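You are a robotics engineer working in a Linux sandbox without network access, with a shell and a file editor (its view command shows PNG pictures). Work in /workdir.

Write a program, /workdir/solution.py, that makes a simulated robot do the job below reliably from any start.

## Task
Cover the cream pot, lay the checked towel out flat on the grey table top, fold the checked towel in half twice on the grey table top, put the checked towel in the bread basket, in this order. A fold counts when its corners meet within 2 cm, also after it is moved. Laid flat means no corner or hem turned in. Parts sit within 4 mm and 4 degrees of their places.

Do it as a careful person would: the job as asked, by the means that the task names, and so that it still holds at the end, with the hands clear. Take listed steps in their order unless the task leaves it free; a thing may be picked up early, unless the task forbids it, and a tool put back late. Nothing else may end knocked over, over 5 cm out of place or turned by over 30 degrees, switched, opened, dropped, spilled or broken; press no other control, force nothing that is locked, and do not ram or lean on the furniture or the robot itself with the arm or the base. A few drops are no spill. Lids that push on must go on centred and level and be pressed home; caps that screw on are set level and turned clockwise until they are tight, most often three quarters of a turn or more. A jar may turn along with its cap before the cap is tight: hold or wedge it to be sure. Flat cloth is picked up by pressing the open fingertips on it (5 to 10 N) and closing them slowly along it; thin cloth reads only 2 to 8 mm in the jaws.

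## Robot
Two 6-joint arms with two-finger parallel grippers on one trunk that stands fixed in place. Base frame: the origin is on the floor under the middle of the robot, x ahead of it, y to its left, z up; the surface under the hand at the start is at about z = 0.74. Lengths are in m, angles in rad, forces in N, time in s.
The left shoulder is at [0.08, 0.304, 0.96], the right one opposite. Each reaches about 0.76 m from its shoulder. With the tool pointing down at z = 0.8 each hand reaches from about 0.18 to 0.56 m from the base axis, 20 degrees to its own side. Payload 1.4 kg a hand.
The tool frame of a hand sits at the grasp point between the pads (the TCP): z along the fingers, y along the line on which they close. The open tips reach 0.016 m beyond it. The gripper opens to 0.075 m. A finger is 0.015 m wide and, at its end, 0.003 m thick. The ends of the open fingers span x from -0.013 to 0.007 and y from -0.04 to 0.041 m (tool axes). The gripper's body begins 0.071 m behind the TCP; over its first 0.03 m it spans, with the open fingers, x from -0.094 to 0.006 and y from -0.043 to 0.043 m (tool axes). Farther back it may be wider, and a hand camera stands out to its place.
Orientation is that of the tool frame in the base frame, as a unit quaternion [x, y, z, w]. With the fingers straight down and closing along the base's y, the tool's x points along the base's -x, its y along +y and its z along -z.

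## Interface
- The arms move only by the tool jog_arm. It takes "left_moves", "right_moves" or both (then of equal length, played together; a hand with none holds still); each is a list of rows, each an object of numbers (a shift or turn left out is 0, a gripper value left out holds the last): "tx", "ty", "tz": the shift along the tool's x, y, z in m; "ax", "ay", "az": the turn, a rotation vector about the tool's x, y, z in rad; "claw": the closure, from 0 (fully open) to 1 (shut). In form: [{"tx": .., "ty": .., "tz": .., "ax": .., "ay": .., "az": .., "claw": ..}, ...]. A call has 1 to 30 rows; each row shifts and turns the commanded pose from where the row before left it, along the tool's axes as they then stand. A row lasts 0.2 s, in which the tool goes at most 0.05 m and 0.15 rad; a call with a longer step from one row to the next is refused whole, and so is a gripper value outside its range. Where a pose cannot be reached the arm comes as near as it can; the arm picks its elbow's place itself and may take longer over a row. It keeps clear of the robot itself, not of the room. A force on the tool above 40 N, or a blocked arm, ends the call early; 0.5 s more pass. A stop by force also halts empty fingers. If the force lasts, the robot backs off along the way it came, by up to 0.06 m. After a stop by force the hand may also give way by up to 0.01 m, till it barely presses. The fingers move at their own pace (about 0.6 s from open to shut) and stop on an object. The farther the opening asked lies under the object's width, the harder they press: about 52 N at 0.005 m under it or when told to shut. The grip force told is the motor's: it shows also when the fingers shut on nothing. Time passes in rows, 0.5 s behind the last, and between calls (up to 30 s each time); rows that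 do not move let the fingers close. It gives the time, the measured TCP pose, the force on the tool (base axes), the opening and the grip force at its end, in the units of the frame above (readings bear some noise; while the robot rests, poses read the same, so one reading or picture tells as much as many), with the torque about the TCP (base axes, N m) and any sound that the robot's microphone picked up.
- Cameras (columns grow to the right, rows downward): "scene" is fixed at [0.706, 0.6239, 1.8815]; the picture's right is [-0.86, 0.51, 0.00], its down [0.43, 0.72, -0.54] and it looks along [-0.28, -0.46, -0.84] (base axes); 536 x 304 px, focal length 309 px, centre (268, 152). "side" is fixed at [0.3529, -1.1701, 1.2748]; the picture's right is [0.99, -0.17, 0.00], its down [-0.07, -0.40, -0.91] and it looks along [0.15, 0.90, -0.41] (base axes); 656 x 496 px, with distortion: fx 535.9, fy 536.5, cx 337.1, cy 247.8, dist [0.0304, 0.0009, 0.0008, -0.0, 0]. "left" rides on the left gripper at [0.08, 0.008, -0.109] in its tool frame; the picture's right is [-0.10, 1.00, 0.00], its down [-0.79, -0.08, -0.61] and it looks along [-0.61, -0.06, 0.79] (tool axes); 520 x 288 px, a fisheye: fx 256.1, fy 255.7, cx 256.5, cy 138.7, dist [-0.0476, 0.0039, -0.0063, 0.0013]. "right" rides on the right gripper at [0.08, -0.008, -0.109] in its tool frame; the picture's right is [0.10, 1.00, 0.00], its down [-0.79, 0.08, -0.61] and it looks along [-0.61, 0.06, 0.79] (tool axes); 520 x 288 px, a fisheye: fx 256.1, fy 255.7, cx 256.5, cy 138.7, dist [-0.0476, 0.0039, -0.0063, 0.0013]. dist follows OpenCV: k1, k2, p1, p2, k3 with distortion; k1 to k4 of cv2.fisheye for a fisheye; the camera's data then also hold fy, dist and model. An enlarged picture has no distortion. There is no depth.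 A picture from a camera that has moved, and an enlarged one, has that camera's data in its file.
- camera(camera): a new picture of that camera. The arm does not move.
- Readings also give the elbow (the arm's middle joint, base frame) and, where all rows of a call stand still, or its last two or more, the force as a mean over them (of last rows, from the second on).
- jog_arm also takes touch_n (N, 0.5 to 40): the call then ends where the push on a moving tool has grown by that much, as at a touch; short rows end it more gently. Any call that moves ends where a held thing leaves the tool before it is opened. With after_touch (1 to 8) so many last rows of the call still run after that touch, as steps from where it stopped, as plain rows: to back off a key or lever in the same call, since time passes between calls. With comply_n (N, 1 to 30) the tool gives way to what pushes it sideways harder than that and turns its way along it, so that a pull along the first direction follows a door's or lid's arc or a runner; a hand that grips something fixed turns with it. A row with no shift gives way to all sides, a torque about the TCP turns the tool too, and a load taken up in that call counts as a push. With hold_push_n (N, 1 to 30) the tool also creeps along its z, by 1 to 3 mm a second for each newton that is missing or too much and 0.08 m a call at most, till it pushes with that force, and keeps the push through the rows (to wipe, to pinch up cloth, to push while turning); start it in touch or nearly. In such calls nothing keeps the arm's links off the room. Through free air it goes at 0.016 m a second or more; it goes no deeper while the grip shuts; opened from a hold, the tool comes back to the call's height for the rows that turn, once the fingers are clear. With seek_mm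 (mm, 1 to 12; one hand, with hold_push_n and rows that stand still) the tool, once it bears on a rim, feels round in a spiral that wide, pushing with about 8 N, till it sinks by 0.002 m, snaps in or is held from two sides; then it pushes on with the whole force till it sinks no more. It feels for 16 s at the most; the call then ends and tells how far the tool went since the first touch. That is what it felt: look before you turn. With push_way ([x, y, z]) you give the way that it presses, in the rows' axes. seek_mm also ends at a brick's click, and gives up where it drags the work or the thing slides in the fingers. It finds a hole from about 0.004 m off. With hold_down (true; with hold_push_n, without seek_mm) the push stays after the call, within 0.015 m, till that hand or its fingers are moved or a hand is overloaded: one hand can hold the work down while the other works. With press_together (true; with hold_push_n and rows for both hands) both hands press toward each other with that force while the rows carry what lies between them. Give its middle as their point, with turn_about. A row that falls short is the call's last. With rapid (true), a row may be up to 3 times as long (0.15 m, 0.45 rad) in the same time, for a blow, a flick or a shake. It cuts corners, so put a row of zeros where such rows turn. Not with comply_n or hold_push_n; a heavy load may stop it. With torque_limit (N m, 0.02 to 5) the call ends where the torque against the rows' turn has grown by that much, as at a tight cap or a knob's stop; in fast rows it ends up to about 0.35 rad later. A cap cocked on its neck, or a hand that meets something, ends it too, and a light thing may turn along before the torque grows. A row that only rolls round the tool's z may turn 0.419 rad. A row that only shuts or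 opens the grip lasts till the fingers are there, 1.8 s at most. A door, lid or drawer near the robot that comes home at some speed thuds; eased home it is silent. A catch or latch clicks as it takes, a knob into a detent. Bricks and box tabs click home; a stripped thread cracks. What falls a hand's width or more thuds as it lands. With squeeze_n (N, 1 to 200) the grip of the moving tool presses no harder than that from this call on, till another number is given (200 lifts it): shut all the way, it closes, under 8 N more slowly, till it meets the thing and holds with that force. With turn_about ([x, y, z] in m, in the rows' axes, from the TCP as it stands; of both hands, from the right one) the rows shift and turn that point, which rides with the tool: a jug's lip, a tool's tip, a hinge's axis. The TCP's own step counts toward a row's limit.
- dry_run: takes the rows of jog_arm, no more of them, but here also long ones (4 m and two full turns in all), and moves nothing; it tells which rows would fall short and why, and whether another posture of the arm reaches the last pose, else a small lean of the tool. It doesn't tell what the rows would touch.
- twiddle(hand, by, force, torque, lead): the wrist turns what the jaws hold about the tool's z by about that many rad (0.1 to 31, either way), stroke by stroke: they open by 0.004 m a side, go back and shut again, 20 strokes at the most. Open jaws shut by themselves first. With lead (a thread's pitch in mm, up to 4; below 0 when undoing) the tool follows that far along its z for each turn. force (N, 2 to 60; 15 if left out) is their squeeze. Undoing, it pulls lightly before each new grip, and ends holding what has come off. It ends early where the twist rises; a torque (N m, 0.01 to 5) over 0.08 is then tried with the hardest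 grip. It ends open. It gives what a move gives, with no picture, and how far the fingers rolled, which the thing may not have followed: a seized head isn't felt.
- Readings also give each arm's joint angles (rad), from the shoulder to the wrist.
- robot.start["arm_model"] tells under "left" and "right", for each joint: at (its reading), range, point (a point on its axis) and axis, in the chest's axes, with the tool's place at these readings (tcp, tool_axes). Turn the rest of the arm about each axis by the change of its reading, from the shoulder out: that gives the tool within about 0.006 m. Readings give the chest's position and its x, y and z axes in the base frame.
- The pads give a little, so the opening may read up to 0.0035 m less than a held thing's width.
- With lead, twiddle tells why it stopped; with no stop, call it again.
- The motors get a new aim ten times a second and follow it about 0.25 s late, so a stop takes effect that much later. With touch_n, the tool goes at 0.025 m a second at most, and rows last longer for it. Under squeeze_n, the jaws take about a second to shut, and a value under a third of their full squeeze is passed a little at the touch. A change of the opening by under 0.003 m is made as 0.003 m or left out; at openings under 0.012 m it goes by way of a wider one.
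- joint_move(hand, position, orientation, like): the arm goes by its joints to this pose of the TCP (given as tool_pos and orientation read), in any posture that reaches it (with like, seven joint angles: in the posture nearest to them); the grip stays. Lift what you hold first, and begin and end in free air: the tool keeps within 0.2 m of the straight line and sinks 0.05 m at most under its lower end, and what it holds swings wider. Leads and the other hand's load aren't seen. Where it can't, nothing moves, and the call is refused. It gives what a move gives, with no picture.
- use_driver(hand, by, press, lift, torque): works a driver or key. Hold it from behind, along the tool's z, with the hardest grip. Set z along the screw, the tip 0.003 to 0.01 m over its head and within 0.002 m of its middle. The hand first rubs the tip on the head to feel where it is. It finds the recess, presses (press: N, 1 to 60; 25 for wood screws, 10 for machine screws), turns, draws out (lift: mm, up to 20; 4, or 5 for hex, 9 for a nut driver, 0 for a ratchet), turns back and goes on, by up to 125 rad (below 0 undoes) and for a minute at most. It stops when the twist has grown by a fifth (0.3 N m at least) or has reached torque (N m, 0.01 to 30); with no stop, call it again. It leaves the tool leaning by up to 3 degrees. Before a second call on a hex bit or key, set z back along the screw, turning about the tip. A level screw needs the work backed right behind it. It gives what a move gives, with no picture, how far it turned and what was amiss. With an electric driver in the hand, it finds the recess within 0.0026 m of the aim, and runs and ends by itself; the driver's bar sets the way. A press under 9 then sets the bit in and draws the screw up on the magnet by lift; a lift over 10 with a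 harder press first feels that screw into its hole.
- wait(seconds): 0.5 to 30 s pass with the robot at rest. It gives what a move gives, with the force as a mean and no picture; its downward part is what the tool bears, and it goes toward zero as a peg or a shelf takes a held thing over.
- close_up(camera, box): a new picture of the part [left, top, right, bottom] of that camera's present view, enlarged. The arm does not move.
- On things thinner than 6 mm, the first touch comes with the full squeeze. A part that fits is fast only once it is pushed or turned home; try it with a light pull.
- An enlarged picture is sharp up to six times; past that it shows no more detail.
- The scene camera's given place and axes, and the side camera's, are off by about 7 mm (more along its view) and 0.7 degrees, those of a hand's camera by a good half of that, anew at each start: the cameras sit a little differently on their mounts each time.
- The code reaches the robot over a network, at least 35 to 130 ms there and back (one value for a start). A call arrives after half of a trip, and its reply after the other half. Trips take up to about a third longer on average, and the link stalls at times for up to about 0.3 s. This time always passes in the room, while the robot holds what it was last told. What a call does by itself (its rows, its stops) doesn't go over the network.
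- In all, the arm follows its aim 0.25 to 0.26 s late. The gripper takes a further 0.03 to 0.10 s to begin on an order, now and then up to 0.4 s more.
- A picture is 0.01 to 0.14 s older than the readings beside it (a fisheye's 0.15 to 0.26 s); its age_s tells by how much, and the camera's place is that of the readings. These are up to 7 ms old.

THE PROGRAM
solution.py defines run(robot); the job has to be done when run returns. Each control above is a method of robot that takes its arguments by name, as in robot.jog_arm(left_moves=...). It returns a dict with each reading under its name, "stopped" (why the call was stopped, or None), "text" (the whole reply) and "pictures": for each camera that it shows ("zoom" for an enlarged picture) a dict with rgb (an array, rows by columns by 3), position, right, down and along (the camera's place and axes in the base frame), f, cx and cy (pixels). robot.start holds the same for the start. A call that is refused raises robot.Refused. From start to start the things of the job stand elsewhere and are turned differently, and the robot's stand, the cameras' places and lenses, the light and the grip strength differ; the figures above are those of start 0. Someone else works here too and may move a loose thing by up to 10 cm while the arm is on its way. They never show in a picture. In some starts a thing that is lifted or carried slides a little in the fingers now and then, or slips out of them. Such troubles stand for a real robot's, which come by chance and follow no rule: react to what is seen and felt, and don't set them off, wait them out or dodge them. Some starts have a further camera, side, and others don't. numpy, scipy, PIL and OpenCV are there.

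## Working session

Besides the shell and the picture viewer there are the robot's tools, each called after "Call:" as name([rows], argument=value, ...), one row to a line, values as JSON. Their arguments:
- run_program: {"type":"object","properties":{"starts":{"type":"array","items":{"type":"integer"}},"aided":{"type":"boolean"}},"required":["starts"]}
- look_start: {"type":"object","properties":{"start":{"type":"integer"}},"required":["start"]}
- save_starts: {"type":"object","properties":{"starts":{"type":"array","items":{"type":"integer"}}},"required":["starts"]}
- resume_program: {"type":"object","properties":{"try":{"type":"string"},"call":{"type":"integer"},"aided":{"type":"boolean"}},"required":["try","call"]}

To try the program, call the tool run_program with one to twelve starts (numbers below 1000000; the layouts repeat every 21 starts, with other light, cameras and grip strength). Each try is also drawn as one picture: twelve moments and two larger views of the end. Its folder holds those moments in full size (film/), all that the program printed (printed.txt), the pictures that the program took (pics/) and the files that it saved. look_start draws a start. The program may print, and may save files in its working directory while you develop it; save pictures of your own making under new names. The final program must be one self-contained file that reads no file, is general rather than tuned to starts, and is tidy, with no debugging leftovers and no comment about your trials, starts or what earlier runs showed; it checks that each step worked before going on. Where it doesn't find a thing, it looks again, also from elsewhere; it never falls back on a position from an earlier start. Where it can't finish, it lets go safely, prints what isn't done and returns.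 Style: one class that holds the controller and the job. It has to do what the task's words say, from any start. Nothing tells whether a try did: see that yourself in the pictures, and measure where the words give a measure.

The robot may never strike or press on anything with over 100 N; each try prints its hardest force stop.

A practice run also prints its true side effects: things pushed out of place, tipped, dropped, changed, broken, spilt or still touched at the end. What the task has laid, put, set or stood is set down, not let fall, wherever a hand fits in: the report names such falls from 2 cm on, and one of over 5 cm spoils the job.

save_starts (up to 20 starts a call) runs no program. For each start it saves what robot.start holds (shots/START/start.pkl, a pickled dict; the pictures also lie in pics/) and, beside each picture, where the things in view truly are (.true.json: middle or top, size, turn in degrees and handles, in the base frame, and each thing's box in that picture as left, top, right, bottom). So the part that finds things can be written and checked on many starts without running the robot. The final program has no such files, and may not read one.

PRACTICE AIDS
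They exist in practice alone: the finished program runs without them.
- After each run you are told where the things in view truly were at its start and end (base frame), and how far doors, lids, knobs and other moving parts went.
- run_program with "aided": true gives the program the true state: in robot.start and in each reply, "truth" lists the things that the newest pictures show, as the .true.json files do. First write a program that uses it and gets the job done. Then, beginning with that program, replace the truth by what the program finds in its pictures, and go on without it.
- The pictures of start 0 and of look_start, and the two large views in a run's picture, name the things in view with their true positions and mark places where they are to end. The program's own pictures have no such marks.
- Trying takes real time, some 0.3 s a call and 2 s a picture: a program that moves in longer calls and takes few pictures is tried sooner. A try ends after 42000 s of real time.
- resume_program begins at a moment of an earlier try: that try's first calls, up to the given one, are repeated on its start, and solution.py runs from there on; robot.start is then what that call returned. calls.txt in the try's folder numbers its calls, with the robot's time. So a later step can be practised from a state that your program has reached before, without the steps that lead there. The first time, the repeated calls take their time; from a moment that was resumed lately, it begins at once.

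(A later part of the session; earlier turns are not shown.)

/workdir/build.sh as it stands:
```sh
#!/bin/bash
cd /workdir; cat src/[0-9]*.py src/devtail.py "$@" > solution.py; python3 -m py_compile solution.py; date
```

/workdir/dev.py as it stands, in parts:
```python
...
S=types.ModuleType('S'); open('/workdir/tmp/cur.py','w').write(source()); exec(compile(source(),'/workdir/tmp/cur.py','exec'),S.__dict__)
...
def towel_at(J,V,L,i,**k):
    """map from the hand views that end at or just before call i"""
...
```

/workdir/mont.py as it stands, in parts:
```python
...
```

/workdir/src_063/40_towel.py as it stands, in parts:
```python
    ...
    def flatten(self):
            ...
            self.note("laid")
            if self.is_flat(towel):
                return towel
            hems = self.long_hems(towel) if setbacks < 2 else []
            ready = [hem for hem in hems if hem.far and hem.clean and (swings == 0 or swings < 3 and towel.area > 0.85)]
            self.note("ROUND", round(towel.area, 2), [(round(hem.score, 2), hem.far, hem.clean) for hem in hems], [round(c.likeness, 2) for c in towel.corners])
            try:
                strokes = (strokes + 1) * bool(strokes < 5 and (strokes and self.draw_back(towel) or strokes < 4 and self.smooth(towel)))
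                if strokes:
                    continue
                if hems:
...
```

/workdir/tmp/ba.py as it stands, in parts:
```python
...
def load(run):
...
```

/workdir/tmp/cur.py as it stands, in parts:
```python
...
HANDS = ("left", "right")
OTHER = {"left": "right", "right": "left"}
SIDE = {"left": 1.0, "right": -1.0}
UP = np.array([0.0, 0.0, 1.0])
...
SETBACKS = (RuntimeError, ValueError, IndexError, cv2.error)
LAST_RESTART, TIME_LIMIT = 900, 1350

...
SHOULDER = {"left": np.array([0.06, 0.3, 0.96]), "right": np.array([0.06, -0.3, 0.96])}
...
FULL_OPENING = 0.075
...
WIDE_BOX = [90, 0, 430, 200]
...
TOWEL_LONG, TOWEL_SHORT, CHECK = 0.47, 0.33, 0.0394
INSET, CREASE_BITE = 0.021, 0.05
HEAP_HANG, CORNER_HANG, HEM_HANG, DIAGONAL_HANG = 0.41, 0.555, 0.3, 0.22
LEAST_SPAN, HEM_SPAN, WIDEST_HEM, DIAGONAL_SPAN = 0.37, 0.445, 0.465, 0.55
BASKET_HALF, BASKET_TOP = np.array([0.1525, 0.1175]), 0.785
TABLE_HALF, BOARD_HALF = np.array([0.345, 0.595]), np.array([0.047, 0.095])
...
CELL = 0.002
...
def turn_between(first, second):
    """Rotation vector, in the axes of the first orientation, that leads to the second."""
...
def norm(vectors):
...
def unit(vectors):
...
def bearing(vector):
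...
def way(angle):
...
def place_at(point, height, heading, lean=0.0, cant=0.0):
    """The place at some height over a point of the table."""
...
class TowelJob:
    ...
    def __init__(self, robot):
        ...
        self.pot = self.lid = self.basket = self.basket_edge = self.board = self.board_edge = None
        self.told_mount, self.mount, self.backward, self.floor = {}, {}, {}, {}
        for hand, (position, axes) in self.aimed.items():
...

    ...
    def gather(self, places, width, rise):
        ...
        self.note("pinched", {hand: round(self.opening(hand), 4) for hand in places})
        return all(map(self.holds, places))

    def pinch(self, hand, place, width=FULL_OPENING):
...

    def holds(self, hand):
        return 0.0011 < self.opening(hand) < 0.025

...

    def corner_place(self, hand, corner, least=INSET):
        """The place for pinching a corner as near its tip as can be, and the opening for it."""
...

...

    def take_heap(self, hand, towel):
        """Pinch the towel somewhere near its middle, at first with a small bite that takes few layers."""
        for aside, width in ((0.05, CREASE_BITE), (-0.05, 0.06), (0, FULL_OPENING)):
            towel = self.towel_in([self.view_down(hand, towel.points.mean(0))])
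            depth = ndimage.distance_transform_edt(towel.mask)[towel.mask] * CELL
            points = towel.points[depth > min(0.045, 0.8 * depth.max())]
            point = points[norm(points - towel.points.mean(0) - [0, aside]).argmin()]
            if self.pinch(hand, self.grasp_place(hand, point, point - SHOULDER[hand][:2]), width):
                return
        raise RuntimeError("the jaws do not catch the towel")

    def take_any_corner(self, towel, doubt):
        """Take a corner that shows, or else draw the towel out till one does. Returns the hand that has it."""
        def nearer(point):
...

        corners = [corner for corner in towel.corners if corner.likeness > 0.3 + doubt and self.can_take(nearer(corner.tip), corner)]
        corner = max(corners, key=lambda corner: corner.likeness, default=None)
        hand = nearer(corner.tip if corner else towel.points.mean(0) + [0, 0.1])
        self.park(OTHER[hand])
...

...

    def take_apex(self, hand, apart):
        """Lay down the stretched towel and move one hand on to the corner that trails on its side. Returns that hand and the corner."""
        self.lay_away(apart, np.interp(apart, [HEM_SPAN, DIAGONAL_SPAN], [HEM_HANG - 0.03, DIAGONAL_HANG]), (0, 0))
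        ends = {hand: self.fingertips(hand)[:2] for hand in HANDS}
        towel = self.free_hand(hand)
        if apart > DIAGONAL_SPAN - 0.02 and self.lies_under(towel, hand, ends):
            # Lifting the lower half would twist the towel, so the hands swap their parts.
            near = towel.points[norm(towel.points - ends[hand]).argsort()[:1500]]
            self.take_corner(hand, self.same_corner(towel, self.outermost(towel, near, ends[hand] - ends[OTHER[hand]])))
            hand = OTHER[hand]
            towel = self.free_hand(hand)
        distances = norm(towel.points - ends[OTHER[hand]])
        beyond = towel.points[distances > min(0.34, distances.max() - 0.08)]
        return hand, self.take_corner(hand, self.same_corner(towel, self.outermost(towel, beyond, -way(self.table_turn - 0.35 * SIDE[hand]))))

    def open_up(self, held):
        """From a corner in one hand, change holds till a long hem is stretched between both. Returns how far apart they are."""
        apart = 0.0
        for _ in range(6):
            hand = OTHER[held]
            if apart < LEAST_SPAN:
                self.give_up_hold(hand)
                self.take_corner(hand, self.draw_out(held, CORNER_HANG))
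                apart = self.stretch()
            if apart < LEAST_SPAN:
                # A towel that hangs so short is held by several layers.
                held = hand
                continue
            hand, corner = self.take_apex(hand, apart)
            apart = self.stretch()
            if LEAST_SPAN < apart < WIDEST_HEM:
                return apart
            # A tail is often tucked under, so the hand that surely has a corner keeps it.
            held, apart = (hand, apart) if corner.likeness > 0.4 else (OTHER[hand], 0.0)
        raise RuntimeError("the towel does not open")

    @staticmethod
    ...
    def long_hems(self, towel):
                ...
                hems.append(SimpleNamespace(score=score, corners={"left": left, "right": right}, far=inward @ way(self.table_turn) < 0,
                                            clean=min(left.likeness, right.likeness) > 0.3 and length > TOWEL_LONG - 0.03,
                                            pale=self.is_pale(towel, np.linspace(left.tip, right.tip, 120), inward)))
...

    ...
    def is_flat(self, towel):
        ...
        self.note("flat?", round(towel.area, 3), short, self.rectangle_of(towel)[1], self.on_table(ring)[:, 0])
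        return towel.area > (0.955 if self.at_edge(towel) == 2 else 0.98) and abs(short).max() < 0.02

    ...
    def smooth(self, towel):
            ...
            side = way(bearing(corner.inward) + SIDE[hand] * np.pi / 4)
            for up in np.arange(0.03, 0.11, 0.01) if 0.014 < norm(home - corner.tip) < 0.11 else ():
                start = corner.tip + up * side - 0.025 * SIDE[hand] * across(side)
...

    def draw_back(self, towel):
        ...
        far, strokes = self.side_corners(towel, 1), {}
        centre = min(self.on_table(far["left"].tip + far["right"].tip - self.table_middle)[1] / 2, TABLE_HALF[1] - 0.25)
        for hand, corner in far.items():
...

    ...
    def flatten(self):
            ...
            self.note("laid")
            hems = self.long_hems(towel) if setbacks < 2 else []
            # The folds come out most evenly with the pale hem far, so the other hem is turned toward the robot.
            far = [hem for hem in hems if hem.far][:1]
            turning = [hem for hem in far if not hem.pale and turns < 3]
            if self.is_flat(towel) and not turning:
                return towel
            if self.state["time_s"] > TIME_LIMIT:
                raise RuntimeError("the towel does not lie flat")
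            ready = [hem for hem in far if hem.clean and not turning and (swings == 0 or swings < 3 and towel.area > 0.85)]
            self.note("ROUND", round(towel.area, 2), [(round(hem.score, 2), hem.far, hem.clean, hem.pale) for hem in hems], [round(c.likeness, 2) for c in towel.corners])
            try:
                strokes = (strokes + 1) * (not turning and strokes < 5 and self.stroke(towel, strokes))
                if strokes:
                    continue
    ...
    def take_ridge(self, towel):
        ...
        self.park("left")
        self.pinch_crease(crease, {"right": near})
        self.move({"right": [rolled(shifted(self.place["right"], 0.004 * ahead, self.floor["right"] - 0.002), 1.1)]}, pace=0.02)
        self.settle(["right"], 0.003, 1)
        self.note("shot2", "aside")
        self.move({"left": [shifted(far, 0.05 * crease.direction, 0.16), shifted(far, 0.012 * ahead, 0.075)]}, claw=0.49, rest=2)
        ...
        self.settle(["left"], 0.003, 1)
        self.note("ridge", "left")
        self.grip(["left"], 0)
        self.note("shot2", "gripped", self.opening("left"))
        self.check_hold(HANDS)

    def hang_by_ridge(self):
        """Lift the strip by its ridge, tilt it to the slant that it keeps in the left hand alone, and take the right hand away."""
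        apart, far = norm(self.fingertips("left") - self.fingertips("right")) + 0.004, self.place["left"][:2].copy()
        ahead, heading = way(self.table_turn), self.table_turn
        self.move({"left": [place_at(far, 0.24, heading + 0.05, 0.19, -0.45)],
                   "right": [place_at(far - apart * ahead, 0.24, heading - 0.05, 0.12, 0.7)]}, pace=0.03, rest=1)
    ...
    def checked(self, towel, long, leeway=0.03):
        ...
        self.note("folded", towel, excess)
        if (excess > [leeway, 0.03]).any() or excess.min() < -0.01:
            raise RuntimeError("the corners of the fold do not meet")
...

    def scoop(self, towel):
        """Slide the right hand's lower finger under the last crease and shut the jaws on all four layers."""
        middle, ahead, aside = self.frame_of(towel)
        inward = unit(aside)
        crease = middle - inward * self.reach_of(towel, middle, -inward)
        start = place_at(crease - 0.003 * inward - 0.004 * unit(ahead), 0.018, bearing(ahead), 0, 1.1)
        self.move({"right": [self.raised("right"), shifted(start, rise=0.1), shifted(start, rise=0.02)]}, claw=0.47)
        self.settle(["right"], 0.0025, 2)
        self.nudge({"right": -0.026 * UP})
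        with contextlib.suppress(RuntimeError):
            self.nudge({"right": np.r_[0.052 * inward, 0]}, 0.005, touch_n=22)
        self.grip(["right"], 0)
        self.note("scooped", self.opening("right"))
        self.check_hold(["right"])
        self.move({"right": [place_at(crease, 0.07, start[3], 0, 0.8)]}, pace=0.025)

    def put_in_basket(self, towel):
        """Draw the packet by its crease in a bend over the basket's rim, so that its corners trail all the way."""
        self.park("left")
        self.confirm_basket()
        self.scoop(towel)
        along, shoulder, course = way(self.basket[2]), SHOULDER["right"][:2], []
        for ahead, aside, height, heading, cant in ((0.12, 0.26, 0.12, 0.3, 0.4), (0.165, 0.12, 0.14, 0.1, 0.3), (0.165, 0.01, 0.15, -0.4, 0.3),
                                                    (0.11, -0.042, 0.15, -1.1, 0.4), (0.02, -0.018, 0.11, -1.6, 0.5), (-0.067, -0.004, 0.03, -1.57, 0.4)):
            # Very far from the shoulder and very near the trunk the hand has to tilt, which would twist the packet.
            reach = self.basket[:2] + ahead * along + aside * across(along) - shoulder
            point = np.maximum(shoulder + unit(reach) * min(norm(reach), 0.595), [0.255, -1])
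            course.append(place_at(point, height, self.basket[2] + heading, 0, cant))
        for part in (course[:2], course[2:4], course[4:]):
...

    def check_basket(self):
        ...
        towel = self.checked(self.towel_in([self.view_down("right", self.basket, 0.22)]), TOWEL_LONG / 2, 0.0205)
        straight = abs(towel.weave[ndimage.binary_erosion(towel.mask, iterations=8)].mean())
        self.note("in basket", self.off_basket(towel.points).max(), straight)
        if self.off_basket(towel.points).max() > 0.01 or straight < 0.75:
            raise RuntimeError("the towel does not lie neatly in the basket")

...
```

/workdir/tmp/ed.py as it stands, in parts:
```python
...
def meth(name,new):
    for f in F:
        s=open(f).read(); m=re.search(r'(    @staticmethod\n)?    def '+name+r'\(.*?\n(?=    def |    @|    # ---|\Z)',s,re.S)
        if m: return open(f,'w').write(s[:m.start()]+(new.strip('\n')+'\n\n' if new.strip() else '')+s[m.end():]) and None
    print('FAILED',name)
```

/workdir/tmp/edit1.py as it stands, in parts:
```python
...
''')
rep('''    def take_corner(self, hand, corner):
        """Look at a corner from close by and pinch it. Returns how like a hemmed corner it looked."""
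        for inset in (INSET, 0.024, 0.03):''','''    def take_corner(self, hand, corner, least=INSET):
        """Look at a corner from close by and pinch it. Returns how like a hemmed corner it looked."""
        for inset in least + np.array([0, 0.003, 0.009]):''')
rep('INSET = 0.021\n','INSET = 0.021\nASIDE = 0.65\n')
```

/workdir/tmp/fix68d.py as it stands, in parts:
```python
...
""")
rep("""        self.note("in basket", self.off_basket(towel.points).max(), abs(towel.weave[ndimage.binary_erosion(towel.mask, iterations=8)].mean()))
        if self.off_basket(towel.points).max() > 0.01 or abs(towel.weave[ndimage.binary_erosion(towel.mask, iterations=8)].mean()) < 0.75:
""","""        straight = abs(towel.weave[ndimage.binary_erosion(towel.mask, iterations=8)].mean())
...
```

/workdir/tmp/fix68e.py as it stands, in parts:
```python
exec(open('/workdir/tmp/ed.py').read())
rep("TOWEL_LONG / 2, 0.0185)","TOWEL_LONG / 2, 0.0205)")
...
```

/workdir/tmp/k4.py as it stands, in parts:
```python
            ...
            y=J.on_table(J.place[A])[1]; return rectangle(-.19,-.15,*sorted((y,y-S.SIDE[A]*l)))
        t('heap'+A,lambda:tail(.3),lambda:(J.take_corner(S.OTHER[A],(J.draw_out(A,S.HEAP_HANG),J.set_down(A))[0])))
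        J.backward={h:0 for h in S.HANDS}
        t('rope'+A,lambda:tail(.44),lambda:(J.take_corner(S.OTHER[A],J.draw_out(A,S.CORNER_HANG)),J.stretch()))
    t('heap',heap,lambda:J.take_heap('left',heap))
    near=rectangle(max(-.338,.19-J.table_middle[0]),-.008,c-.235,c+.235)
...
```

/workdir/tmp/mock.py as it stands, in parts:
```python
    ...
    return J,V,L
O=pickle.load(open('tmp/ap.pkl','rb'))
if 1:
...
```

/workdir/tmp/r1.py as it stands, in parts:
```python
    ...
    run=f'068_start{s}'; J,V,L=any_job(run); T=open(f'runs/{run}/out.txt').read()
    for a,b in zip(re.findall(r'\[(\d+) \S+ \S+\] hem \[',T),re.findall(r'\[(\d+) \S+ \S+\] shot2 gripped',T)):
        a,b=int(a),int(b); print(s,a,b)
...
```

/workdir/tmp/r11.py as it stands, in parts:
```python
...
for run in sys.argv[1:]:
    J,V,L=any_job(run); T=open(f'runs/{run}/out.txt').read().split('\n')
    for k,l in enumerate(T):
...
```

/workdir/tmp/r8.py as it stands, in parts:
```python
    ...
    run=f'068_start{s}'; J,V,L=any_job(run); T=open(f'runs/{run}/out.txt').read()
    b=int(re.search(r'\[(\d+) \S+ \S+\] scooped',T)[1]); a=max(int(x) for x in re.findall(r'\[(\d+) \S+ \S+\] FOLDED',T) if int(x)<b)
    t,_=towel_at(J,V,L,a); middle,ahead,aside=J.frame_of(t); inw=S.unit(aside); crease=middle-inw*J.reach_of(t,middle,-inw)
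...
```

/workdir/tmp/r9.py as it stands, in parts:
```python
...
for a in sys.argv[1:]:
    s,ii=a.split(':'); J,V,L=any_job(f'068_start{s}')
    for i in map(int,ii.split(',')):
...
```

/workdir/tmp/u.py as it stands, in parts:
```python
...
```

```bash
cd /workdir && cp -r src src_068b 2>/dev/null; cat > tmp/e69.py <<'EOF'
exec(open('/workdir/tmp/ed.py').read())
rep("LAST_RESTART, TIME_LIMIT = 900, 1350","LAST_RESTART, TIME_LIMIT = 1450, 1850")
rep("INSET, CREASE_BITE = 0.021, 0.05\n","INSET, CREASE_BITE = 0.021, 0.05\nSURE_PINCH, FOUR_LAYERS = 0.0014, 0.0026\n")
rep("LEAST_SPAN, HEM_SPAN, WIDEST_HEM, DIAGONAL_SPAN = 0.37, 0.445, 0.465, 0.55","LEAST_SPAN, HEM_SPAN, WIDEST_HEM, LEAST_DIAGONAL = 0.37, 0.445, 0.465, 0.53")
rep("self.told_mount, self.mount, self.backward, self.floor = {}, {}, {}, {}","self.told_mount, self.mount, self.backward, self.trust, self.floor = {}, {}, {}, {}, {}")
rep("        return all(map(self.holds, places))\n","        return all(self.holds(hand, SURE_PINCH) for hand in places)\n")
rep("""    def holds(self, hand):
        return 0.0011 < self.opening(hand) < 0.025""","""    def holds(self, hand, least=0.0011):
        return least < self.opening(hand) < 0.025""")
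meth('take_corner','''
    def take_corner(self, hand, corner):
        """Look at a corner from close by and pinch it. The more it looked and feels like a lone corner, the more that hold is trusted."""
        for inset in INSET + np.array([0, 0.003, 0.009]):
            self.move({hand: [self.raised(hand), shifted(self.corner_place(hand, corner, inset)[0], rise=0.13)]}, claw=0, rest=2)
            corner = self.same_corner(self.towel_in([self.look(hand, WIDE_BOX)]), corner)
            self.note("corner", hand, corner.tip, round(corner.likeness, 2))
            if self.pinch(hand, *self.corner_place(hand, corner, inset)):
                self.backward[hand] = corner.inward @ way(self.place[hand][3]) < 0
                self.trust[hand] = corner.likeness - 300 * max(self.opening(hand) - 0.0028, 0)
                return
        raise RuntimeError("the jaws do not catch the corner")
''')
rep("def corner_place(self, hand, corner, least=INSET):","def corner_place(self, hand, corner, least):")
meth('take_heap','''
    def take_heap(self, hand, towel):
        """Pinch the towel somewhere near its middle: a packet at first with a small bite, which takes few layers."""
        widths = (CREASE_BITE, 0.06, FULL_OPENING) if self.is_packet(towel) else (FULL_OPENING, FULL_OPENING, 0.06)
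        for aside, width in zip((0.05, -0.05, 0), widths):
            towel = self.towel_in([self.view_down(hand, towel.points.mean(0))])
            depth = ndimage.distance_transform_edt(towel.mask)[towel.mask] * CELL
            points = towel.points[depth > min(0.045, 0.8 * depth.max())]
            point = points[norm(points - towel.points.mean(0) - [0, aside]).argmin()]
            if self.pinch(hand, self.grasp_place(hand, point, point - SHOULDER[hand][:2]), width):
                return
        raise RuntimeError("the jaws do not catch the towel")
''')
rep("""        corner = max(corners, key=lambda corner: corner.likeness, default=None)
""","""        corner = None if self.is_packet(towel) else max(corners, key=lambda corner: corner.likeness, default=None)
""")
rep('''    @staticmethod
    def rectangle_of(towel):''','''    @staticmethod
    def is_packet(towel):
        """Whether the towel is as small as when folded twice, with the checks of its top layer straight."""
        return towel.area < 0.33 and abs(towel.weave[ndimage.binary_erosion(towel.mask, iterations=8)].mean()) > 0.75

    @staticmethod
    def rectangle_of(towel):''')
meth('take_apex','''
    def take_apex(self, hand, apart):
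        """Lay down the towel, stretched along its diagonal, and move one hand on to the corner that trails on its side."""
        self.lay_away(apart, DIAGONAL_HANG, (0, 0))
        ends = {hand: self.fingertips(hand)[:2] for hand in HANDS}
        towel = self.free_hand(hand)
        if self.lies_under(towel, hand, ends):
            # Lifting the lower half would twist the towel, so the hands swap their parts.
            near = towel.points[norm(towel.points - ends[hand]).argsort()[:1500]]
            self.take_corner(hand, self.same_corner(towel, self.outermost(towel, near, ends[hand] - ends[OTHER[hand]])))
            hand = OTHER[hand]
            towel = self.free_hand(hand)
        distances = norm(towel.points - ends[OTHER[hand]])
        beyond = towel.points[distances > min(0.34, distances.max() - 0.08)]
        self.take_corner(hand, self.same_corner(towel, self.outermost(towel, beyond, -way(self.table_turn - 0.35 * SIDE[hand]))))
''')
meth('open_up','''
    def open_up(self, held):
        """From a corner in one hand, change holds till a long hem is stretched between both. Returns how far apart they are."""
        apart = 0.0
        for _ in range(8):
            hand = OTHER[held]
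            if apart < LEAST_DIAGONAL:
                self.give_up_hold(hand)
                self.take_corner(hand, self.draw_out(held, CORNER_HANG))
                apart = self.stretch()
            if apart >= LEAST_DIAGONAL:
                self.take_apex(hand, apart)
                apart = self.stretch()
                if LEAST_SPAN < apart < WIDEST_HEM:
                    return apart
            # One of the holds is not on a lone corner. The likelier one stays, but not for ever.
            held = max(HANDS, key=self.trust.get)
            self.note("trust", self.trust, held)
            self.trust[held] -= 0.3
        raise RuntimeError("the towel does not open")
''')
rep("clean=min(left.likeness, right.likeness) > 0.3 and","clean=min(left.likeness, right.likeness) > 0.1 and")
rep("else 0.98) and abs(short)","else 0.97) and abs(short)")
rep("""            for up in np.arange(0.03, 0.11, 0.01) if 0.014 < norm(home - corner.tip) < 0.11 else ():""",
"""            # Should all of the towel follow the finger, it must not slide off the table.
            room = min(self.on_table(far[hand].tip)[0] + 0.1, 0.11)
            for up in np.arange(0.03, 0.11, 0.01) if 0.014 < norm(home - corner.tip) < room else ():""")
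rep("centre = min(self.on_table(far[\"left\"].tip + far[\"right\"].tip - self.table_middle)[1] / 2, TABLE_HALF[1] - 0.25)",
    "centre = np.clip(self.on_table((far[\"left\"].tip + far[\"right\"].tip) / 2)[1], self.centre - 0.02, TABLE_HALF[1] - 0.25)")
rep('''            hems = self.long_hems(towel) if setbacks < 2 else []
            # The folds come out most evenly with the pale hem far, so the other hem is turned toward the robot.
            far = [hem for hem in hems if hem.far][:1]
            turning = [hem for hem in far if not hem.pale and turns < 3]
            if self.is_flat(towel) and not turning:
                return towel
            if self.state["time_s"] > TIME_LIMIT:
                raise RuntimeError("the towel does not lie flat")
''','''            if self.is_flat(towel):
                return towel
            if self.state["time_s"] > TIME_LIMIT:
                raise RuntimeError("the towel does not lie flat")
            hems = self.long_hems(towel) if setbacks < 2 else []
            # The folds come out most evenly with the pale hem far, so the other hem is turned toward the robot.
            far = [hem for hem in hems if hem.far][:1]
            turning = [hem for hem in far if not hem.pale and not turns]
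''')
rep('''                strokes = (strokes + 1) * (not turning and strokes < 5 and self.stroke(towel, strokes))
''','''                # A towel laid toward the robot has its near hem folded back, and would follow a stroke as a whole.
                strokes = (strokes + 1) * (swings > 0 and not turning and strokes < 5 and self.stroke(towel, strokes))
''')
rep('''        self.pinch_crease(crease, {"right": near})
''','''        self.pinch_crease(crease, {"right": near})
        if not self.holds("right", FOUR_LAYERS):
            raise RuntimeError("the lower layer has not followed")
''')
rep('''        self.note("ridge", "left")
        self.grip(["left"], 0)
        self.note("shot2", "gripped", self.opening("left"))
        self.check_hold(HANDS)
''','''        self.note("ridge", "left")
        for _ in range(3):
            self.grip(["left"], 0)
            self.note("shot2", "gripped", self.opening("left"))
            if self.holds("left", FOUR_LAYERS):
                return
            self.grip(["left"], 0.04)
            self.nudge({"left": np.r_[-0.004 * ahead, -0.004]})
        raise RuntimeError("the jaws do not catch the ridge")
''')
rep("if (excess > [leeway, 0.03]).any()","if (excess > [leeway, 0.024]).any()")
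meth('scoop','''
    def scoop(self, towel):
        """Slide the right hand's lower finger under the last crease and shut the jaws on all four layers. Returns how far it stands askew."""
        for _ in range(3):
            middle, ahead, aside = self.frame_of(towel)
            inward = unit(aside)
            crease = middle - inward * self.reach_of(towel, middle, -inward)
            # Near the trunk the hand turns, since tilting would keep its finger off the table.
            for askew in np.arange(9) * 0.05:
                start = place_at(crease - 0.003 * inward - 0.004 * unit(ahead), 0.018, bearing(ahead) + askew, 0, 1.1)
                if self.orientation("right", start, 0) is not None:
                    break
            self.move({"right": [self.raised("right"), shifted(start, rise=0.1), shifted(start, rise=0.02)]}, claw=0.47)
            self.settle(["right"], 0.0025, 2)
            self.nudge({"right": -0.026 * UP})
            with contextlib.suppress(RuntimeError):
                self.nudge({"right": np.r_[0.052 * inward, 0]}, 0.005, touch_n=22)
            self.grip(["right"], 0)
            self.note("scooped", self.opening("right"), askew, crease)
            if self.holds("right", FOUR_LAYERS):
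                self.move({"right": [place_at(crease, 0.07, start[3], 0, 0.8)]}, pace=0.025)
                return askew
            self.take_stock("right")
            self.let_go(["right"], 0.04)
            towel = self.checked(self.towel_in([self.view_down("right", middle)]), TOWEL_LONG / 2)
        raise RuntimeError("the jaws do not catch the packet")
''')
rep("        self.scoop(towel)\n","        askew = self.scoop(towel)\n")
rep("place_at(point, height, self.basket[2] + heading, 0, cant)","place_at(point, height, self.basket[2] + heading + askew, 0, cant)")
rep('''        straight = abs(towel.weave[ndimage.binary_erosion(towel.mask, iterations=8)].mean())
        self.note("in basket", self.off_basket(towel.points).max(), straight)
        if self.off_basket(towel.points).max() > 0.01 or straight < 0.75:''','''        self.note("in basket", self.off_basket(towel.points).max(), abs(towel.weave[ndimage.binary_erosion(towel.mask, iterations=8)].mean()))
        if self.off_basket(towel.points).max() > 0.01 or not self.is_packet(towel):''')
EOF
python3 tmp/e69.py; ./build.sh tmp/u.py; grep -n "DIAGONAL_SPAN" src/*.py; rm -rf src_068b
cat > tmp/k13.py <<'EOF'
import sys; sys.path.insert(0,'.'); sys.path.insert(0,'tmp')
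from k4 import *
for s in (0,15,18,4,8,12,13,19,1):
    J=fake(s); out=[]
    travel = np.clip(S.TABLE_HALF[1] - J.on_table(np.array([0.4, 0.08]))[1], 0.3, 0.44)
    for dx in (-0.215,-0.2,-0.185):
        c=J.spot(dx,S.TABLE_HALF[1]-travel-0.01); r=[]
        for rot in (-.1,0,.1):
            r.append(next((round(a,2) for a in np.arange(12)*.05 if J.orientation('right',S.place_at(c,.018,J.table_turn+rot+a,0,1.1),0) is not None),None))
        out.append((c.round(3).tolist(),r))
    print(s,round(J.table_turn,2),J.basket.round(2),out)
    for ask in (0,.15,.3):
        C=[]; J.park=J.confirm_basket=J.check_hold=J.let_go=J.note=lambda *a:None; J.scoop=lambda t:ask; J.move=lambda r,**k:C.extend(r['right']); J.put_in_basket(None); o_=[]
        for p in C:
            o=J.orientation('right',p); o_.append('none' if o is None else '%4.2f'%(S.norm(S.turn_between(o,S.axes_at(p)))))
        print('     ',ask,' '.join(o_))
EOF
OMP_NUM_THREADS=1 python3 tmp/k13.py; head -20 dev.py
```

```text
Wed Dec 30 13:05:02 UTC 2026
0 0.0 [ 0.34 -0.36 -0.16] [([0.27, 0.12], [np.float64(0.15), np.float64(0.05), np.float64(0.0)]), ([0.285, 0.12], [np.float64(0.05), np.float64(0.0), np.float64(0.0)]), ([0.3, 0.12], [np.float64(0.0), np.float64(0.0), np.float64(0.0)])]
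      0 0.08 0.10 0.00 0.00 0.00 0.00
      0.15 0.13 0.15 0.05 0.00 0.00 0.00
      0.3 0.20 0.20 0.10 0.00 0.00 0.00
15 0.0 [ 0.3 -0.4  0. ] [([0.27, 0.07], [np.float64(0.15), np.float64(0.05), np.float64(0.0)]), ([0.285, 0.07], [np.float64(0.05), np.float64(0.0), np.float64(0.0)]), ([0.3, 0.07], [np.float64(0.0), np.float64(0.0), np.float64(0.0)])]
      0 0.00 0.00 0.00 0.00 0.00 0.35
      0.15 0.00 0.00 0.00 0.00 0.00 0.33
      0.3 0.00 0.05 0.03 0.00 0.00 0.27
18 0.0 [ 0.34 -0.51 -0.16] [([0.27, 0.07], [np.float64(0.15), np.float64(0.05), np.float64(0.0)]), ([0.285, 0.07], [np.float64(0.05), np.float64(0.0), np.float64(0.0)]), ([0.3, 0.07], [np.float64(0.0), np.float64(0.0), np.float64(0.0)])]
      0 0.08 0.25 0.28 0.00 0.00 0.00
      0.15 0.13 0.30 0.32 0.00 0.00 0.00
      0.3 0.17 0.32 0.37 0.05 0.00 0.00
4 0.0 [ 0.4  -0.69  0.3 ] [([0.32, -0.09], [np.float64(0.0), np.float64(0.0), np.float64(0.0)]), ([0.335, -0.09], [np.float64(0.0), np.float64(0.0), np.float64(0.0)]), ([0.35, -0.09], [np.float64(0.0), np.float64(0.0), np.float64(0.0)])]
      0 0.15 0.47 0.75 0.63 0.17 0.05
      0.15 0.18 0.48 0.75 0.67 0.25 0.10
      0.3 0.18 0.47 0.77 0.73 0.35 0.17
8 0.0 [ 0.4  -0.69 -0.1 ] [([0.32, -0.09], [np.float64(0.0), np.float64(0.0), np.float64(0.0)]), ([0.335, -0.09], [np.float64(0.0), np.float64(0.0), np.float64(0.0)]), ([0.35, -0.09], [np.float64(0.0), np.float64(0.0), np.float64(0.0)])]
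      0 0.43 0.70 0.67 0.50 0.00 0.00
      0.15 0.45 0.73 0.73 0.55 0.05 0.00
      0.3 0.48 0.73 0.75 0.62 0.12 0.00
12 0.0 [ 0.37 -0.44  0.14] [([0.32, 0.07], [np.float64(0.0), np.float64(0.0), np.float64(0.0)]), ([0.335, 0.07], [np.float64(0.0), np.float64(0.0), np.float64(0.0)]), ([0.35, 0.07], [np.float64(0.0), np.float64(0.0), np.float64(0.0)])]
      0 0.00 0.18 0.22 0.00 0.00 0.00
      0.15 0.05 0.20 0.28 0.00 0.00 0.00
      0.3 0.10 0.23 0.30 0.00 0.00 0.00
13 0.0 [ 0.39 -0.45 -0.1 ] [([0.32, 0.07], [np.float64(0.0), np.float64(0.0), np.float64(0.0)]), ([0.335, 0.07], [np.float64(0.0), np.float64(0.0), np.float64(0.0)]), ([0.35, 0.07], [np.float64(0.0), np.float64(0.0), np.float64(0.0)])]
      0 0.20 0.32 0.30 0.00 0.00 0.00
      0.15 0.28 0.38 0.35 0.00 0.00 0.00
      0.3 0.33 0.40 0.40 0.02 0.00 0.00
19 0.0 [ 0.38 -0.51  0.02] [([0.32, 0.07], [np.float64(0.0), np.float64(0.0), np.float64(0.0)]), ([0.335, 0.07], [np.float64(0.0), np.float64(0.0), np.float64(0.0)]), ([0.35, 0.07], [np.float64(0.0), np.float64(0.0), np.float64(0.0)])]
      0 0.08 0.30 0.38 0.05 0.00 0.00
      0.15 0.12 0.35 0.42 0.12 0.00 0.00
      0.3 0.18 0.35 0.45 0.20 0.00 0.00
1 0.0 [ 0.45 -0.52 -0.24] [([0.37, 0.06], [np.float64(0.0), np.float64(0.0), np.float64(0.0)]), ([0.385, 0.06], [np.float64(0.0), np.float64(0.0), np.float64(0.0)]), ([0.4, 0.06], [np.float64(0.0), np.float64(0.0), np.float64(0.0)])]
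      0 0.55 0.65 0.57 0.20 0.00 0.00
      0.15 0.60 0.70 0.62 0.25 0.00 0.00
      0.3 0.65 0.73 0.65 0.33 0.00 0.00
"""offline helpers"""
import glob,pickle,json,sys,os,types,numpy as np,cv2
from mont import mont
np.set_printoptions(precision=4,suppress=True,linewidth=200)
def source(): return ''.join(open(f).read() for f in sorted(glob.glob('/workdir/src/[0-9]*.py')))
S=types.ModuleType('S'); open('/workdir/tmp/cur.py','w').write(source()); exec(compile(source(),'/workdir/tmp/cur.py','exec'),S.__dict__)
def log(run):
    L=pickle.load(open(f'/workdir/runs/{run}/log.pkl','rb'))
    for n,k,r in L:
        for p in r.get('pictures',{}).values():
            if isinstance(p['rgb'],bytes): p['rgb']=cv2.imdecode(np.frombuffer(p['rgb'],np.uint8),1)[...,::-1].copy()
    return L
def job(start): return S.TowelJob(types.SimpleNamespace(start=start,Refused=ValueError))
def truth(s):
    th={}
    for f in glob.glob(f'/workdir/shots/{s%21}/pics/*.true.json')+glob.glob(f'/workdir/shots/{s%21+21}/pics/*.true.json'):
        for t in json.load(open(f))['things']: th[t['name']]=t
    return th
def rect(c,size,yaw,z):
    a=np.radians(yaw); R=np.array([[np.cos(a),-np.sin(a)],[np.sin(a),np.cos(a)]])
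```

```bash
cd /workdir && for d in runs/06[1-8]*; do printf "%s  %s  %s\n" $d "$(tail -1 $d/out.txt | cut -c1-40)" "$(stat -c %y $d/out.txt | cut -c6-16)"; done | awk '{print}' | tail -75; ls runs/068_start170; head -5 runs/068_start170/calls.txt
```

```text
runs/061_start126  [381 646s 6009r] end  12-30 01:02
runs/061_start128  [414 664s 5230r] end  12-30 00:48
runs/061_start130  [423 665s 5822r] end  12-30 00:59
runs/061_start131  [453 656s 5793r] end  12-30 00:59
runs/061_start133  [444 688s 6091r] end  12-30 01:02
runs/061_start136  [139 176s 549r] end  12-29 23:30
runs/061_start138  [472 756s 6178r] end  12-30 01:04
runs/061_start141  [449 699s 6404r] end  12-30 01:09
runs/061_start142  [427 671s 6080r] end  12-30 01:04
runs/061_start143  [470 764s 6841r] end  12-30 01:15
runs/061_start145  [378 658s 6704r] end  12-30 01:13
runs/061_start146  [415 647s 5652r] end  12-30 00:56
runs/062_start142  [33 372s 316r] end  12-30 02:12
runs/063_start142  [33 410s 200r] end  12-30 02:42
runs/064_start143  [57 700s 590r] end  12-30 04:03
runs/065_start143  [42 691s 685r] end  12-30 04:20
runs/066_start143  [32 685s 703r] end  12-30 04:49
runs/067_start147  [538 877s 5189r] end  12-30 06:20
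runs/067_start148  [653 1168s 9020r] end  12-30 07:25
runs/067_start150  [171 299s 1605r] end  12-30 05:21
runs/067_start153  [599 942s 6906r] end  12-30 06:49
runs/067_start155  [601 931s 6498r] end  12-30 06:43
runs/067_start156  [509 790s 5642r] end  12-30 06:28
runs/067_start157  [548 924s 6548r] end  12-30 06:43
runs/067_start158  [541 896s 6521r] end  12-30 06:42
runs/067_start160  [646 1024s 7247r] end  12-30 06:55
runs/067_start161  [559 986s 7791r] end  12-30 07:05
runs/067_start165  [546 870s 5057r] end  12-30 06:19
runs/067_start166  [564 932s 7339r] end  12-30 06:57
runs/068_start168  [713 1254s 9583r] end  12-30 11:02
runs/068_start169  [727 1375s 10899r] end  12-30 11:24
runs/068_start170  [313 521s 3949r] end  12-30 09:27
runs/068_start172  [800 1361s 9981r] end  12-30 11:08
runs/068_start174  [563 932s 7084r] end  12-30 10:20
runs/068_start176  [364 642s 5193r] end  12-30 09:49
runs/068_start180  [643 1104s 8288r] end  12-30 10:40
runs/068_start182  [312 528s 4302r] end  12-30 09:34
runs/068_start183  [870 1480s 10612r] end  12-30 11:19
runs/068_start185  [515 1015s 8418r] end  12-30 10:42
runs/068_start186  [806 1421s 10214r] end  12-30 11:13
runs/068_start188  [444 760s 5664r] end  12-30 09:56
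calls.txt
film
film.png
job.pkl
log.pkl
out.txt
pics
printed.txt
solution.py
1 3.0 s jog_arm
2 3.0 s camera
3 3.1 s camera
4 6.3 s jog_arm
5 6.3 s camera
```

```bash
cd /workdir && cat > tmp/mock2.py <<'EOF'
import re
src=open('tmp/mock.py').read().split("O=pickle.load")[0]; exec(src)
for s in (183,186,170,185):
    run=f'068_start{s}'; T=open(f'runs/{run}/out.txt').read()
    b=int(re.search(r'\[(\d+) \S+ \S+\] scooped',T)[1]); a=max(int(x) for x in re.findall(r'\[(\d+) \S+ \S+\] FOLDED',T) if int(x)<b)
    J,V,L=job_at(run,a); t,_=towel_at(J,V,L,a); J.confirm_basket=lambda:None; J.towel_in=lambda v:t; print(run,J.is_packet(t))
    J.put_in_basket(t)
    if s==183:
        J,V,L=job_at(run,a); J.towel_in=lambda v:t; h=J.holds; J.holds=lambda hand,least=0.0011: least<0.002
        try: J.scoop(t)
        except RuntimeError as e: print('RAISED',e)
for s in (170,):
    run=f'068_start{s}'; T=open(f'runs/{run}/out.txt').read()
    b=int(re.search(r'\[(\d+) \S+ \S+\] hem \[',T)[1]); a=max(int(x) for x in re.findall(r'\[(\d+) \S+ \S+\] FOLDED',T) if int(x)<b)
    for bad in (0,1):
        J,V,L=job_at(run,a); t,_=towel_at(J,V,L,a); J.towel_in=lambda v:t; J.floor={'left':0,'right':0}; print('strip',J.is_packet(t))
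        def pc(crease,places): J.hover(places,.05); J.press(places); J.gather(places,.05,.03)
        J.pinch_crease=pc
        if bad: J.holds=lambda hand,least=0.0011: hand=='right' or least<0.002
        try: J.take_ridge(t); print('ok',J.place['left'])
        except RuntimeError as e: print('RAISED',e,J.place['left']); J.recover()
O=pickle.load(open('tmp/ap.pkl','rb'))
for o in [o for o in O if o['run']=='067_start161' and o['before']>.53][:2]:
    J,V,L=job_at(o['run'],o['i']-7); J.towel_in=lambda v:o['t']; J.trust={'left':.5,'right':.5}
    try: print('->',J.take_apex(o['hand'],o['before']),J.stretch(),J.trust)
    except Exception: traceback.print_exc()
    spans=iter([.3,.5,.56,.5,.57,.44]); st=J.stretch; J.stretch=lambda *a:(st(),next(spans))[1]; J.same_corner=lambda t,c:c
    try: print('open_up',J.open_up('left'))
    except Exception: traceback.print_exc()
EOF
OMP_NUM_THREADS=1 timeout 500 python3 tmp/mock2.py 2>&1 | cut -c1-220
```

```text
068_start183 True
    scooped 0.003 0.25 [0.2955 0.0887]
    shot2 drawn
    shot2 drawn
    shot2 drawn
    setting right
    scooped 0.003 0.25 [0.2955 0.0887]
    setting right
    folded [ 0.0116 -0.0044]
    scooped 0.003 0.25 [0.2955 0.0887]
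    setting right
    folded [ 0.0116 -0.0044]
    scooped 0.003 0.25 [0.2955 0.0887]
    setting right
    folded [ 0.0116 -0.0044]
RAISED the jaws do not catch the packet
068_start186 True
    scooped 0.003 0.25 [0.3097 0.0896]
    shot2 drawn
    shot2 drawn
    shot2 drawn
    setting right
068_start170 True
    scooped 0.003 0.0 [0.4329 0.0797]
    shot2 drawn
    shot2 drawn
    shot2 drawn
    setting right
068_start185 True
    scooped 0.003 0.0 [0.3836 0.0728]
    shot2 drawn
    shot2 drawn
    shot2 drawn
    setting right
strip False
    aim [0, 0, 0, 0, 0, -1, -1]
    pinched {'right': 0.003}
    shot2 aside
    hem [-1.  0.] [ 1.1248 -1.4693] [0.462  0.0532 0.74   0.0094 0.     0.    ] {'left': 0, 'right': 0}
    ridge left
    shot2 gripped 0.003
ok [0.4615 0.053  0.751  0.0094 0.     0.    ]
strip False
    aim [0, 0, 0, 0, 0, -1, -1]
    pinched {'right': 0.003}
    shot2 aside
    hem [-1.  0.] [ 1.1248 -1.4693] [0.462  0.0532 0.74   0.0094 0.     0.    ] {'left': 0, 'right': 0}
    ridge left
    shot2 gripped 0.003
    shot2 gripped 0.003
    shot2 gripped 0.003
RAISED the jaws do not catch the ridge [0.4495 0.0529 0.739  0.0094 0.     0.    ]
    hanging
    setting left
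    shot apex
    overlap -0.17 0.05
    corner left [0.516 0.454] 0
    pinched {'left': 0.003}
    stretched 0.6
-> None 0.5999991241480793 {'left': -0.060000000000000026, 'right': 0.5}
    shot tail
    corner right [0.504 0.126] 0
    pinched {'right': 0.003}
    stretched 0.6
    trust {'left': -0.060000000000000026, 'right': -0.060000000000000026} left
    shot tail
    corner right [0.504 0.126] 0
    pinched {'right': 0.003}
    stretched 0.6
    trust {'left': -0.36, 'right': -0.060000000000000026} right
    shot tail
    corner left [0.548 0.496] 0
    pinched {'left': 0.003}
    stretched 0.6
    hanging
    setting left
    shot apex
    overlap -0.18 0.06
    corner left [0.516 0.454] 0
    pinched {'left': 0.003}
    stretched 0.6
    trust {'left': -0.060000000000000026, 'right': -0.36} left
    shot tail
    corner right [0.504 0.126] 0
    pinched {'right': 0.003}
    stretched 0.6
    hanging
    setting right
    shot apex
    overlap 0.04 0.0
    corner right [0.434 0.222] 0
    pinched {'right': 0.003}
    stretched 0.6
open_up 0.44
    hanging
    setting right
    shot apex
    overlap -0.81 -0.08
    corner right [ 0.55  -0.002] 0.09
    pinched {'right': 0.003}
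    setting left
    shot apex
    corner left [0.35  0.336] 0
    pinched {'left': 0.003}
    stretched 0.6
-> None 0.6000014139413336 {'left': -0.060000000000000026, 'right': np.float64(0.02790195168114243)}
    shot tail
    corner right [ 0.558 -0.002] 0
    pinched {'right': 0.003}
    stretched 0.6
    trust {'left': -0.060000000000000026, 'right': -0.060000000000000026} left
    shot tail
    corner right [ 0.558 -0.002] 0
    pinched {'right': 0.003}
    stretched 0.6
    trust {'left': -0.36, 'right': -0.060000000000000026} right
    shot tail
    corner left [0.576 0.57 ] 0
    pinched {'left': 0.003}
    stretched 0.6
    hanging
    setting left
    shot apex
    overlap -0.69 -0.15
    corner left [0.576 0.57 ] 0
    pinched {'left': 0.003}
    setting right
    shot apex
    corner right [0.344 0.166] 0
    pinched {'right': 0.003}
    stretched 0.6
    trust {'left': -0.060000000000000026, 'right': -0.060000000000000026} left
    shot tail
    corner right [ 0.558 -0.002] 0
    pinched {'right': 0.003}
    stretched 0.6
    hanging
    setting right
    shot apex
    overlap -0.82 -0.1
    corner right [ 0.558 -0.002] 0
    pinched {'right': 0.003}
    setting left
    shot apex
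    corner left [0.354 0.352] 0
    pinched {'left': 0.003}
    stretched 0.6
open_up 0.44
```

```bash
cd /workdir && grep -h "TROUBLE" runs/06[178]*/out.txt | sed 's/^\[[^]]*\] //' | cut -c1-70 | sort | uniq -c | sort -rn; grep -B4 "not in view\|not where it was" runs/06[78]*/out.txt | cut -c1-150 | head -70
```

```text
     14 TROUBLE the towel lies out of reach
     10 TROUBLE the towel has slipped from the jaws
     10 TROUBLE lid the lid is not where it was
      7 TROUBLE the towel's corner is not in view
      5 TROUBLE the corners of the fold do not meet
      3 TROUBLE the jaws do not catch the corner
      3 TROUBLE a move fell short (out of reach)
      2 TROUBLE the towel does not open
      2 TROUBLE lid a move fell short (stopped in row 4 (left hand): the held 
      1 TROUBLE the towel is not in view
      1 TROUBLE the right hand cannot reach [0.69 0.1  1.12]
      1 TROUBLE the corner is not where it was
      1 TROUBLE lid a move fell short (stopped in row 6 (left hand): the held 
      1 TROUBLE lid a move fell short (stopped in row 5 (left hand): the held 
      1 TROUBLE lid a move fell short (stopped in row 1 (left hand): the held 
      1 TROUBLE a move fell short (stopped in row 11 (right hand): the force o
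      1 TROUBLE a move fell short (stopped in row 10 (right hand): the force o
runs/067_start147/out.txt-[32 48s 159r] blue [0.536 0.28 ] [0.564 0.434] [1. 1. 1.]
runs/067_start147/out.txt-[32 48s 161r] inspected [0.534 0.285 0.802 0.    0.   ] [ 0.562  0.436  0.754 -0.229  0.005] 1.0 1.0
runs/067_start147/out.txt-[32 48s 161r]   TRUE [0.535, 0.28, 0.775] [0.564, 0.436, 0.765] 13
runs/067_start147/out.txt-[37 55s 176r] lid near [ 0.562  0.436  0.754 -0.229  0.005] 0.0 0.5
runs/067_start147/out.txt:[37 55s 176r] TROUBLE lid the lid is not where it was
--
runs/067_start157/out.txt-[399 650s 4426r] setting right
runs/067_start157/out.txt-[399 650s 4426r] right [ 0.543 -0.117  0.769]
runs/067_start157/out.txt-[403 658s 4517r] shot apex
runs/067_start157/out.txt-[404 658s 4521r]  towel [[0.471, 0.343, 0.741], [0.544, 0.137, 0.755], [0.403, 0.162, 0.746], [0.54, 0.468, 0.816]] 0.35 0.8
runs/067_start157/out.txt:[404 658s 4521r] TROUBLE the towel's corner is not in view
--
runs/067_start157/out.txt-[461 768s 5327r] setting left
runs/067_start157/out.txt-[461 768s 5327r] left [0.543 0.432 0.756]
runs/067_start157/out.txt-[465 777s 5396r] shot apex
runs/067_start157/out.txt-[466 777s 5400r]  towel [[0.403, 0.17, 0.741], [0.527, -0.182, 0.756], [0.336, -0.055, 0.745], [0.52, 0.077, 0.749]] 0.41 0.
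runs/067_start157/out.txt:[466 777s 5400r] TROUBLE the towel's corner is not in view
--
runs/067_start158/out.txt-[393 644s 4555r] setting left
runs/067_start158/out.txt-[393 644s 4555r] left [0.545 0.234 0.77 ]
runs/067_start158/out.txt-[397 650s 4611r] shot apex
runs/067_start158/out.txt-[398 650s 4615r]  towel [[0.62, 0.17, 0.75], [0.552, -0.107, 0.773], [0.554, -0.116, 0.789], [0.555, -0.111, 0.776]] 0.27 0.
runs/067_start158/out.txt:[398 650s 4615r] TROUBLE the towel's corner is not in view
--
runs/068_start169/out.txt-[42 58s 217r] TROUBLE lid a move fell short (stopped in row 4 (left hand): the held thing left the tool; the commanded pose 
runs/068_start169/out.txt-[50 69s 247r] blue [0.636 0.074] [0.554 0.19 ] [1.    1.    0.992]
runs/068_start169/out.txt-[50 69s 248r] inspected [0.631 0.079 0.806 0.    0.   ] [0.549 0.193 0.753 0.036 0.022] 1.0 0.84
runs/068_start169/out.txt-[55 76s 265r] lid near [0.63  0.176 0.707 0.054 0.01 ] 0.59 0.63
runs/068_start169/out.txt:[55 76s 265r] TROUBLE lid the lid is not where it was
--
runs/068_start169/out.txt-[73 100s 355r] TROUBLE lid a move fell short (stopped in row 5 (left hand): the held thing left the tool; the commanded pose
runs/068_start169/out.txt-[81 110s 383r] blue [0.642 0.072] [0.552 0.192] [1. 1. 1.]
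runs/068_start169/out.txt-[81 110s 384r] inspected [0.632 0.079 0.807 0.    0.   ] [0.554 0.19  0.754 0.024 0.057] 1.0 0.78
runs/068_start169/out.txt-[86 117s 400r] lid near [0.569 0.192 0.739 0.036 0.053] 0.48 0.63
runs/068_start169/out.txt:[86 117s 400r] TROUBLE lid the lid is not where it was
--
runs/068_start170/out.txt-[136 211s 1360r] flat? 0.775 [-0.003  0.106  0.038  0.072] [0.021 0.036 0.007 0.036] [-0.012 -0.042 -0.266 -0.268]
runs/068_start170/out.txt-[136 211s 1360r] ROUND 0.77 [(np.float64(1.03), np.True_, np.True_, np.True_)] [np.float64(-0.66), np.float64(-0.45), np.flo
runs/068_start170/out.txt-[138 216s 1372r] corner left [0.608 0.368] 0.84
runs/068_start170/out.txt-[144 229s 1444r] pinched {'left': 0.0031}
runs/068_start170/out.txt:[147 234s 1495r] TROUBLE the towel is not in view
--
runs/068_start176/out.txt-[83 120s 584r] setting left
runs/068_start176/out.txt-[88 129s 620r] corner right [ 0.318 -0.064] -0.98
runs/068_start176/out.txt-[93 140s 690r] pinched {'right': 0.0053}
runs/068_start176/out.txt-[98 154s 827r] shot tail
runs/068_start176/out.txt:[100 159s 893r] TROUBLE the corner is not where it was
--
runs/068_start182/out.txt-[288 490s 4047r] flat? 0.782 [-0.003  0.084  0.005  0.082] [0.005 0.014 0.012 0.01 ] [-0.045 -0.07  -0.316 -0.293]
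runs/068_start182/out.txt-[288 490s 4047r] ROUND 0.78 [(np.float64(0.9), np.True_, np.True_, np.True_), (np.float64(0.87), np.False_, np.False_, np.Fa
runs/068_start182/out.txt-[288 490s 4047r] slide {'left': (array([ 0.241,  0.476,  0.74 , -0.051, -0.15 ,  0.   ]), array([-0.091,  0.007])), 'right':
runs/068_start182/out.txt-[293 501s 4111r] dragged {'left': (array([-0.098,  0.012,  0.003]), [4.6, -0.1, 13.3]), 'right': (array([-0.091,  0.011,  0.
runs/068_start182/out.txt:Not done: lay the towel flat, fold it twice, put it in the basket (the towel is not in view).
```

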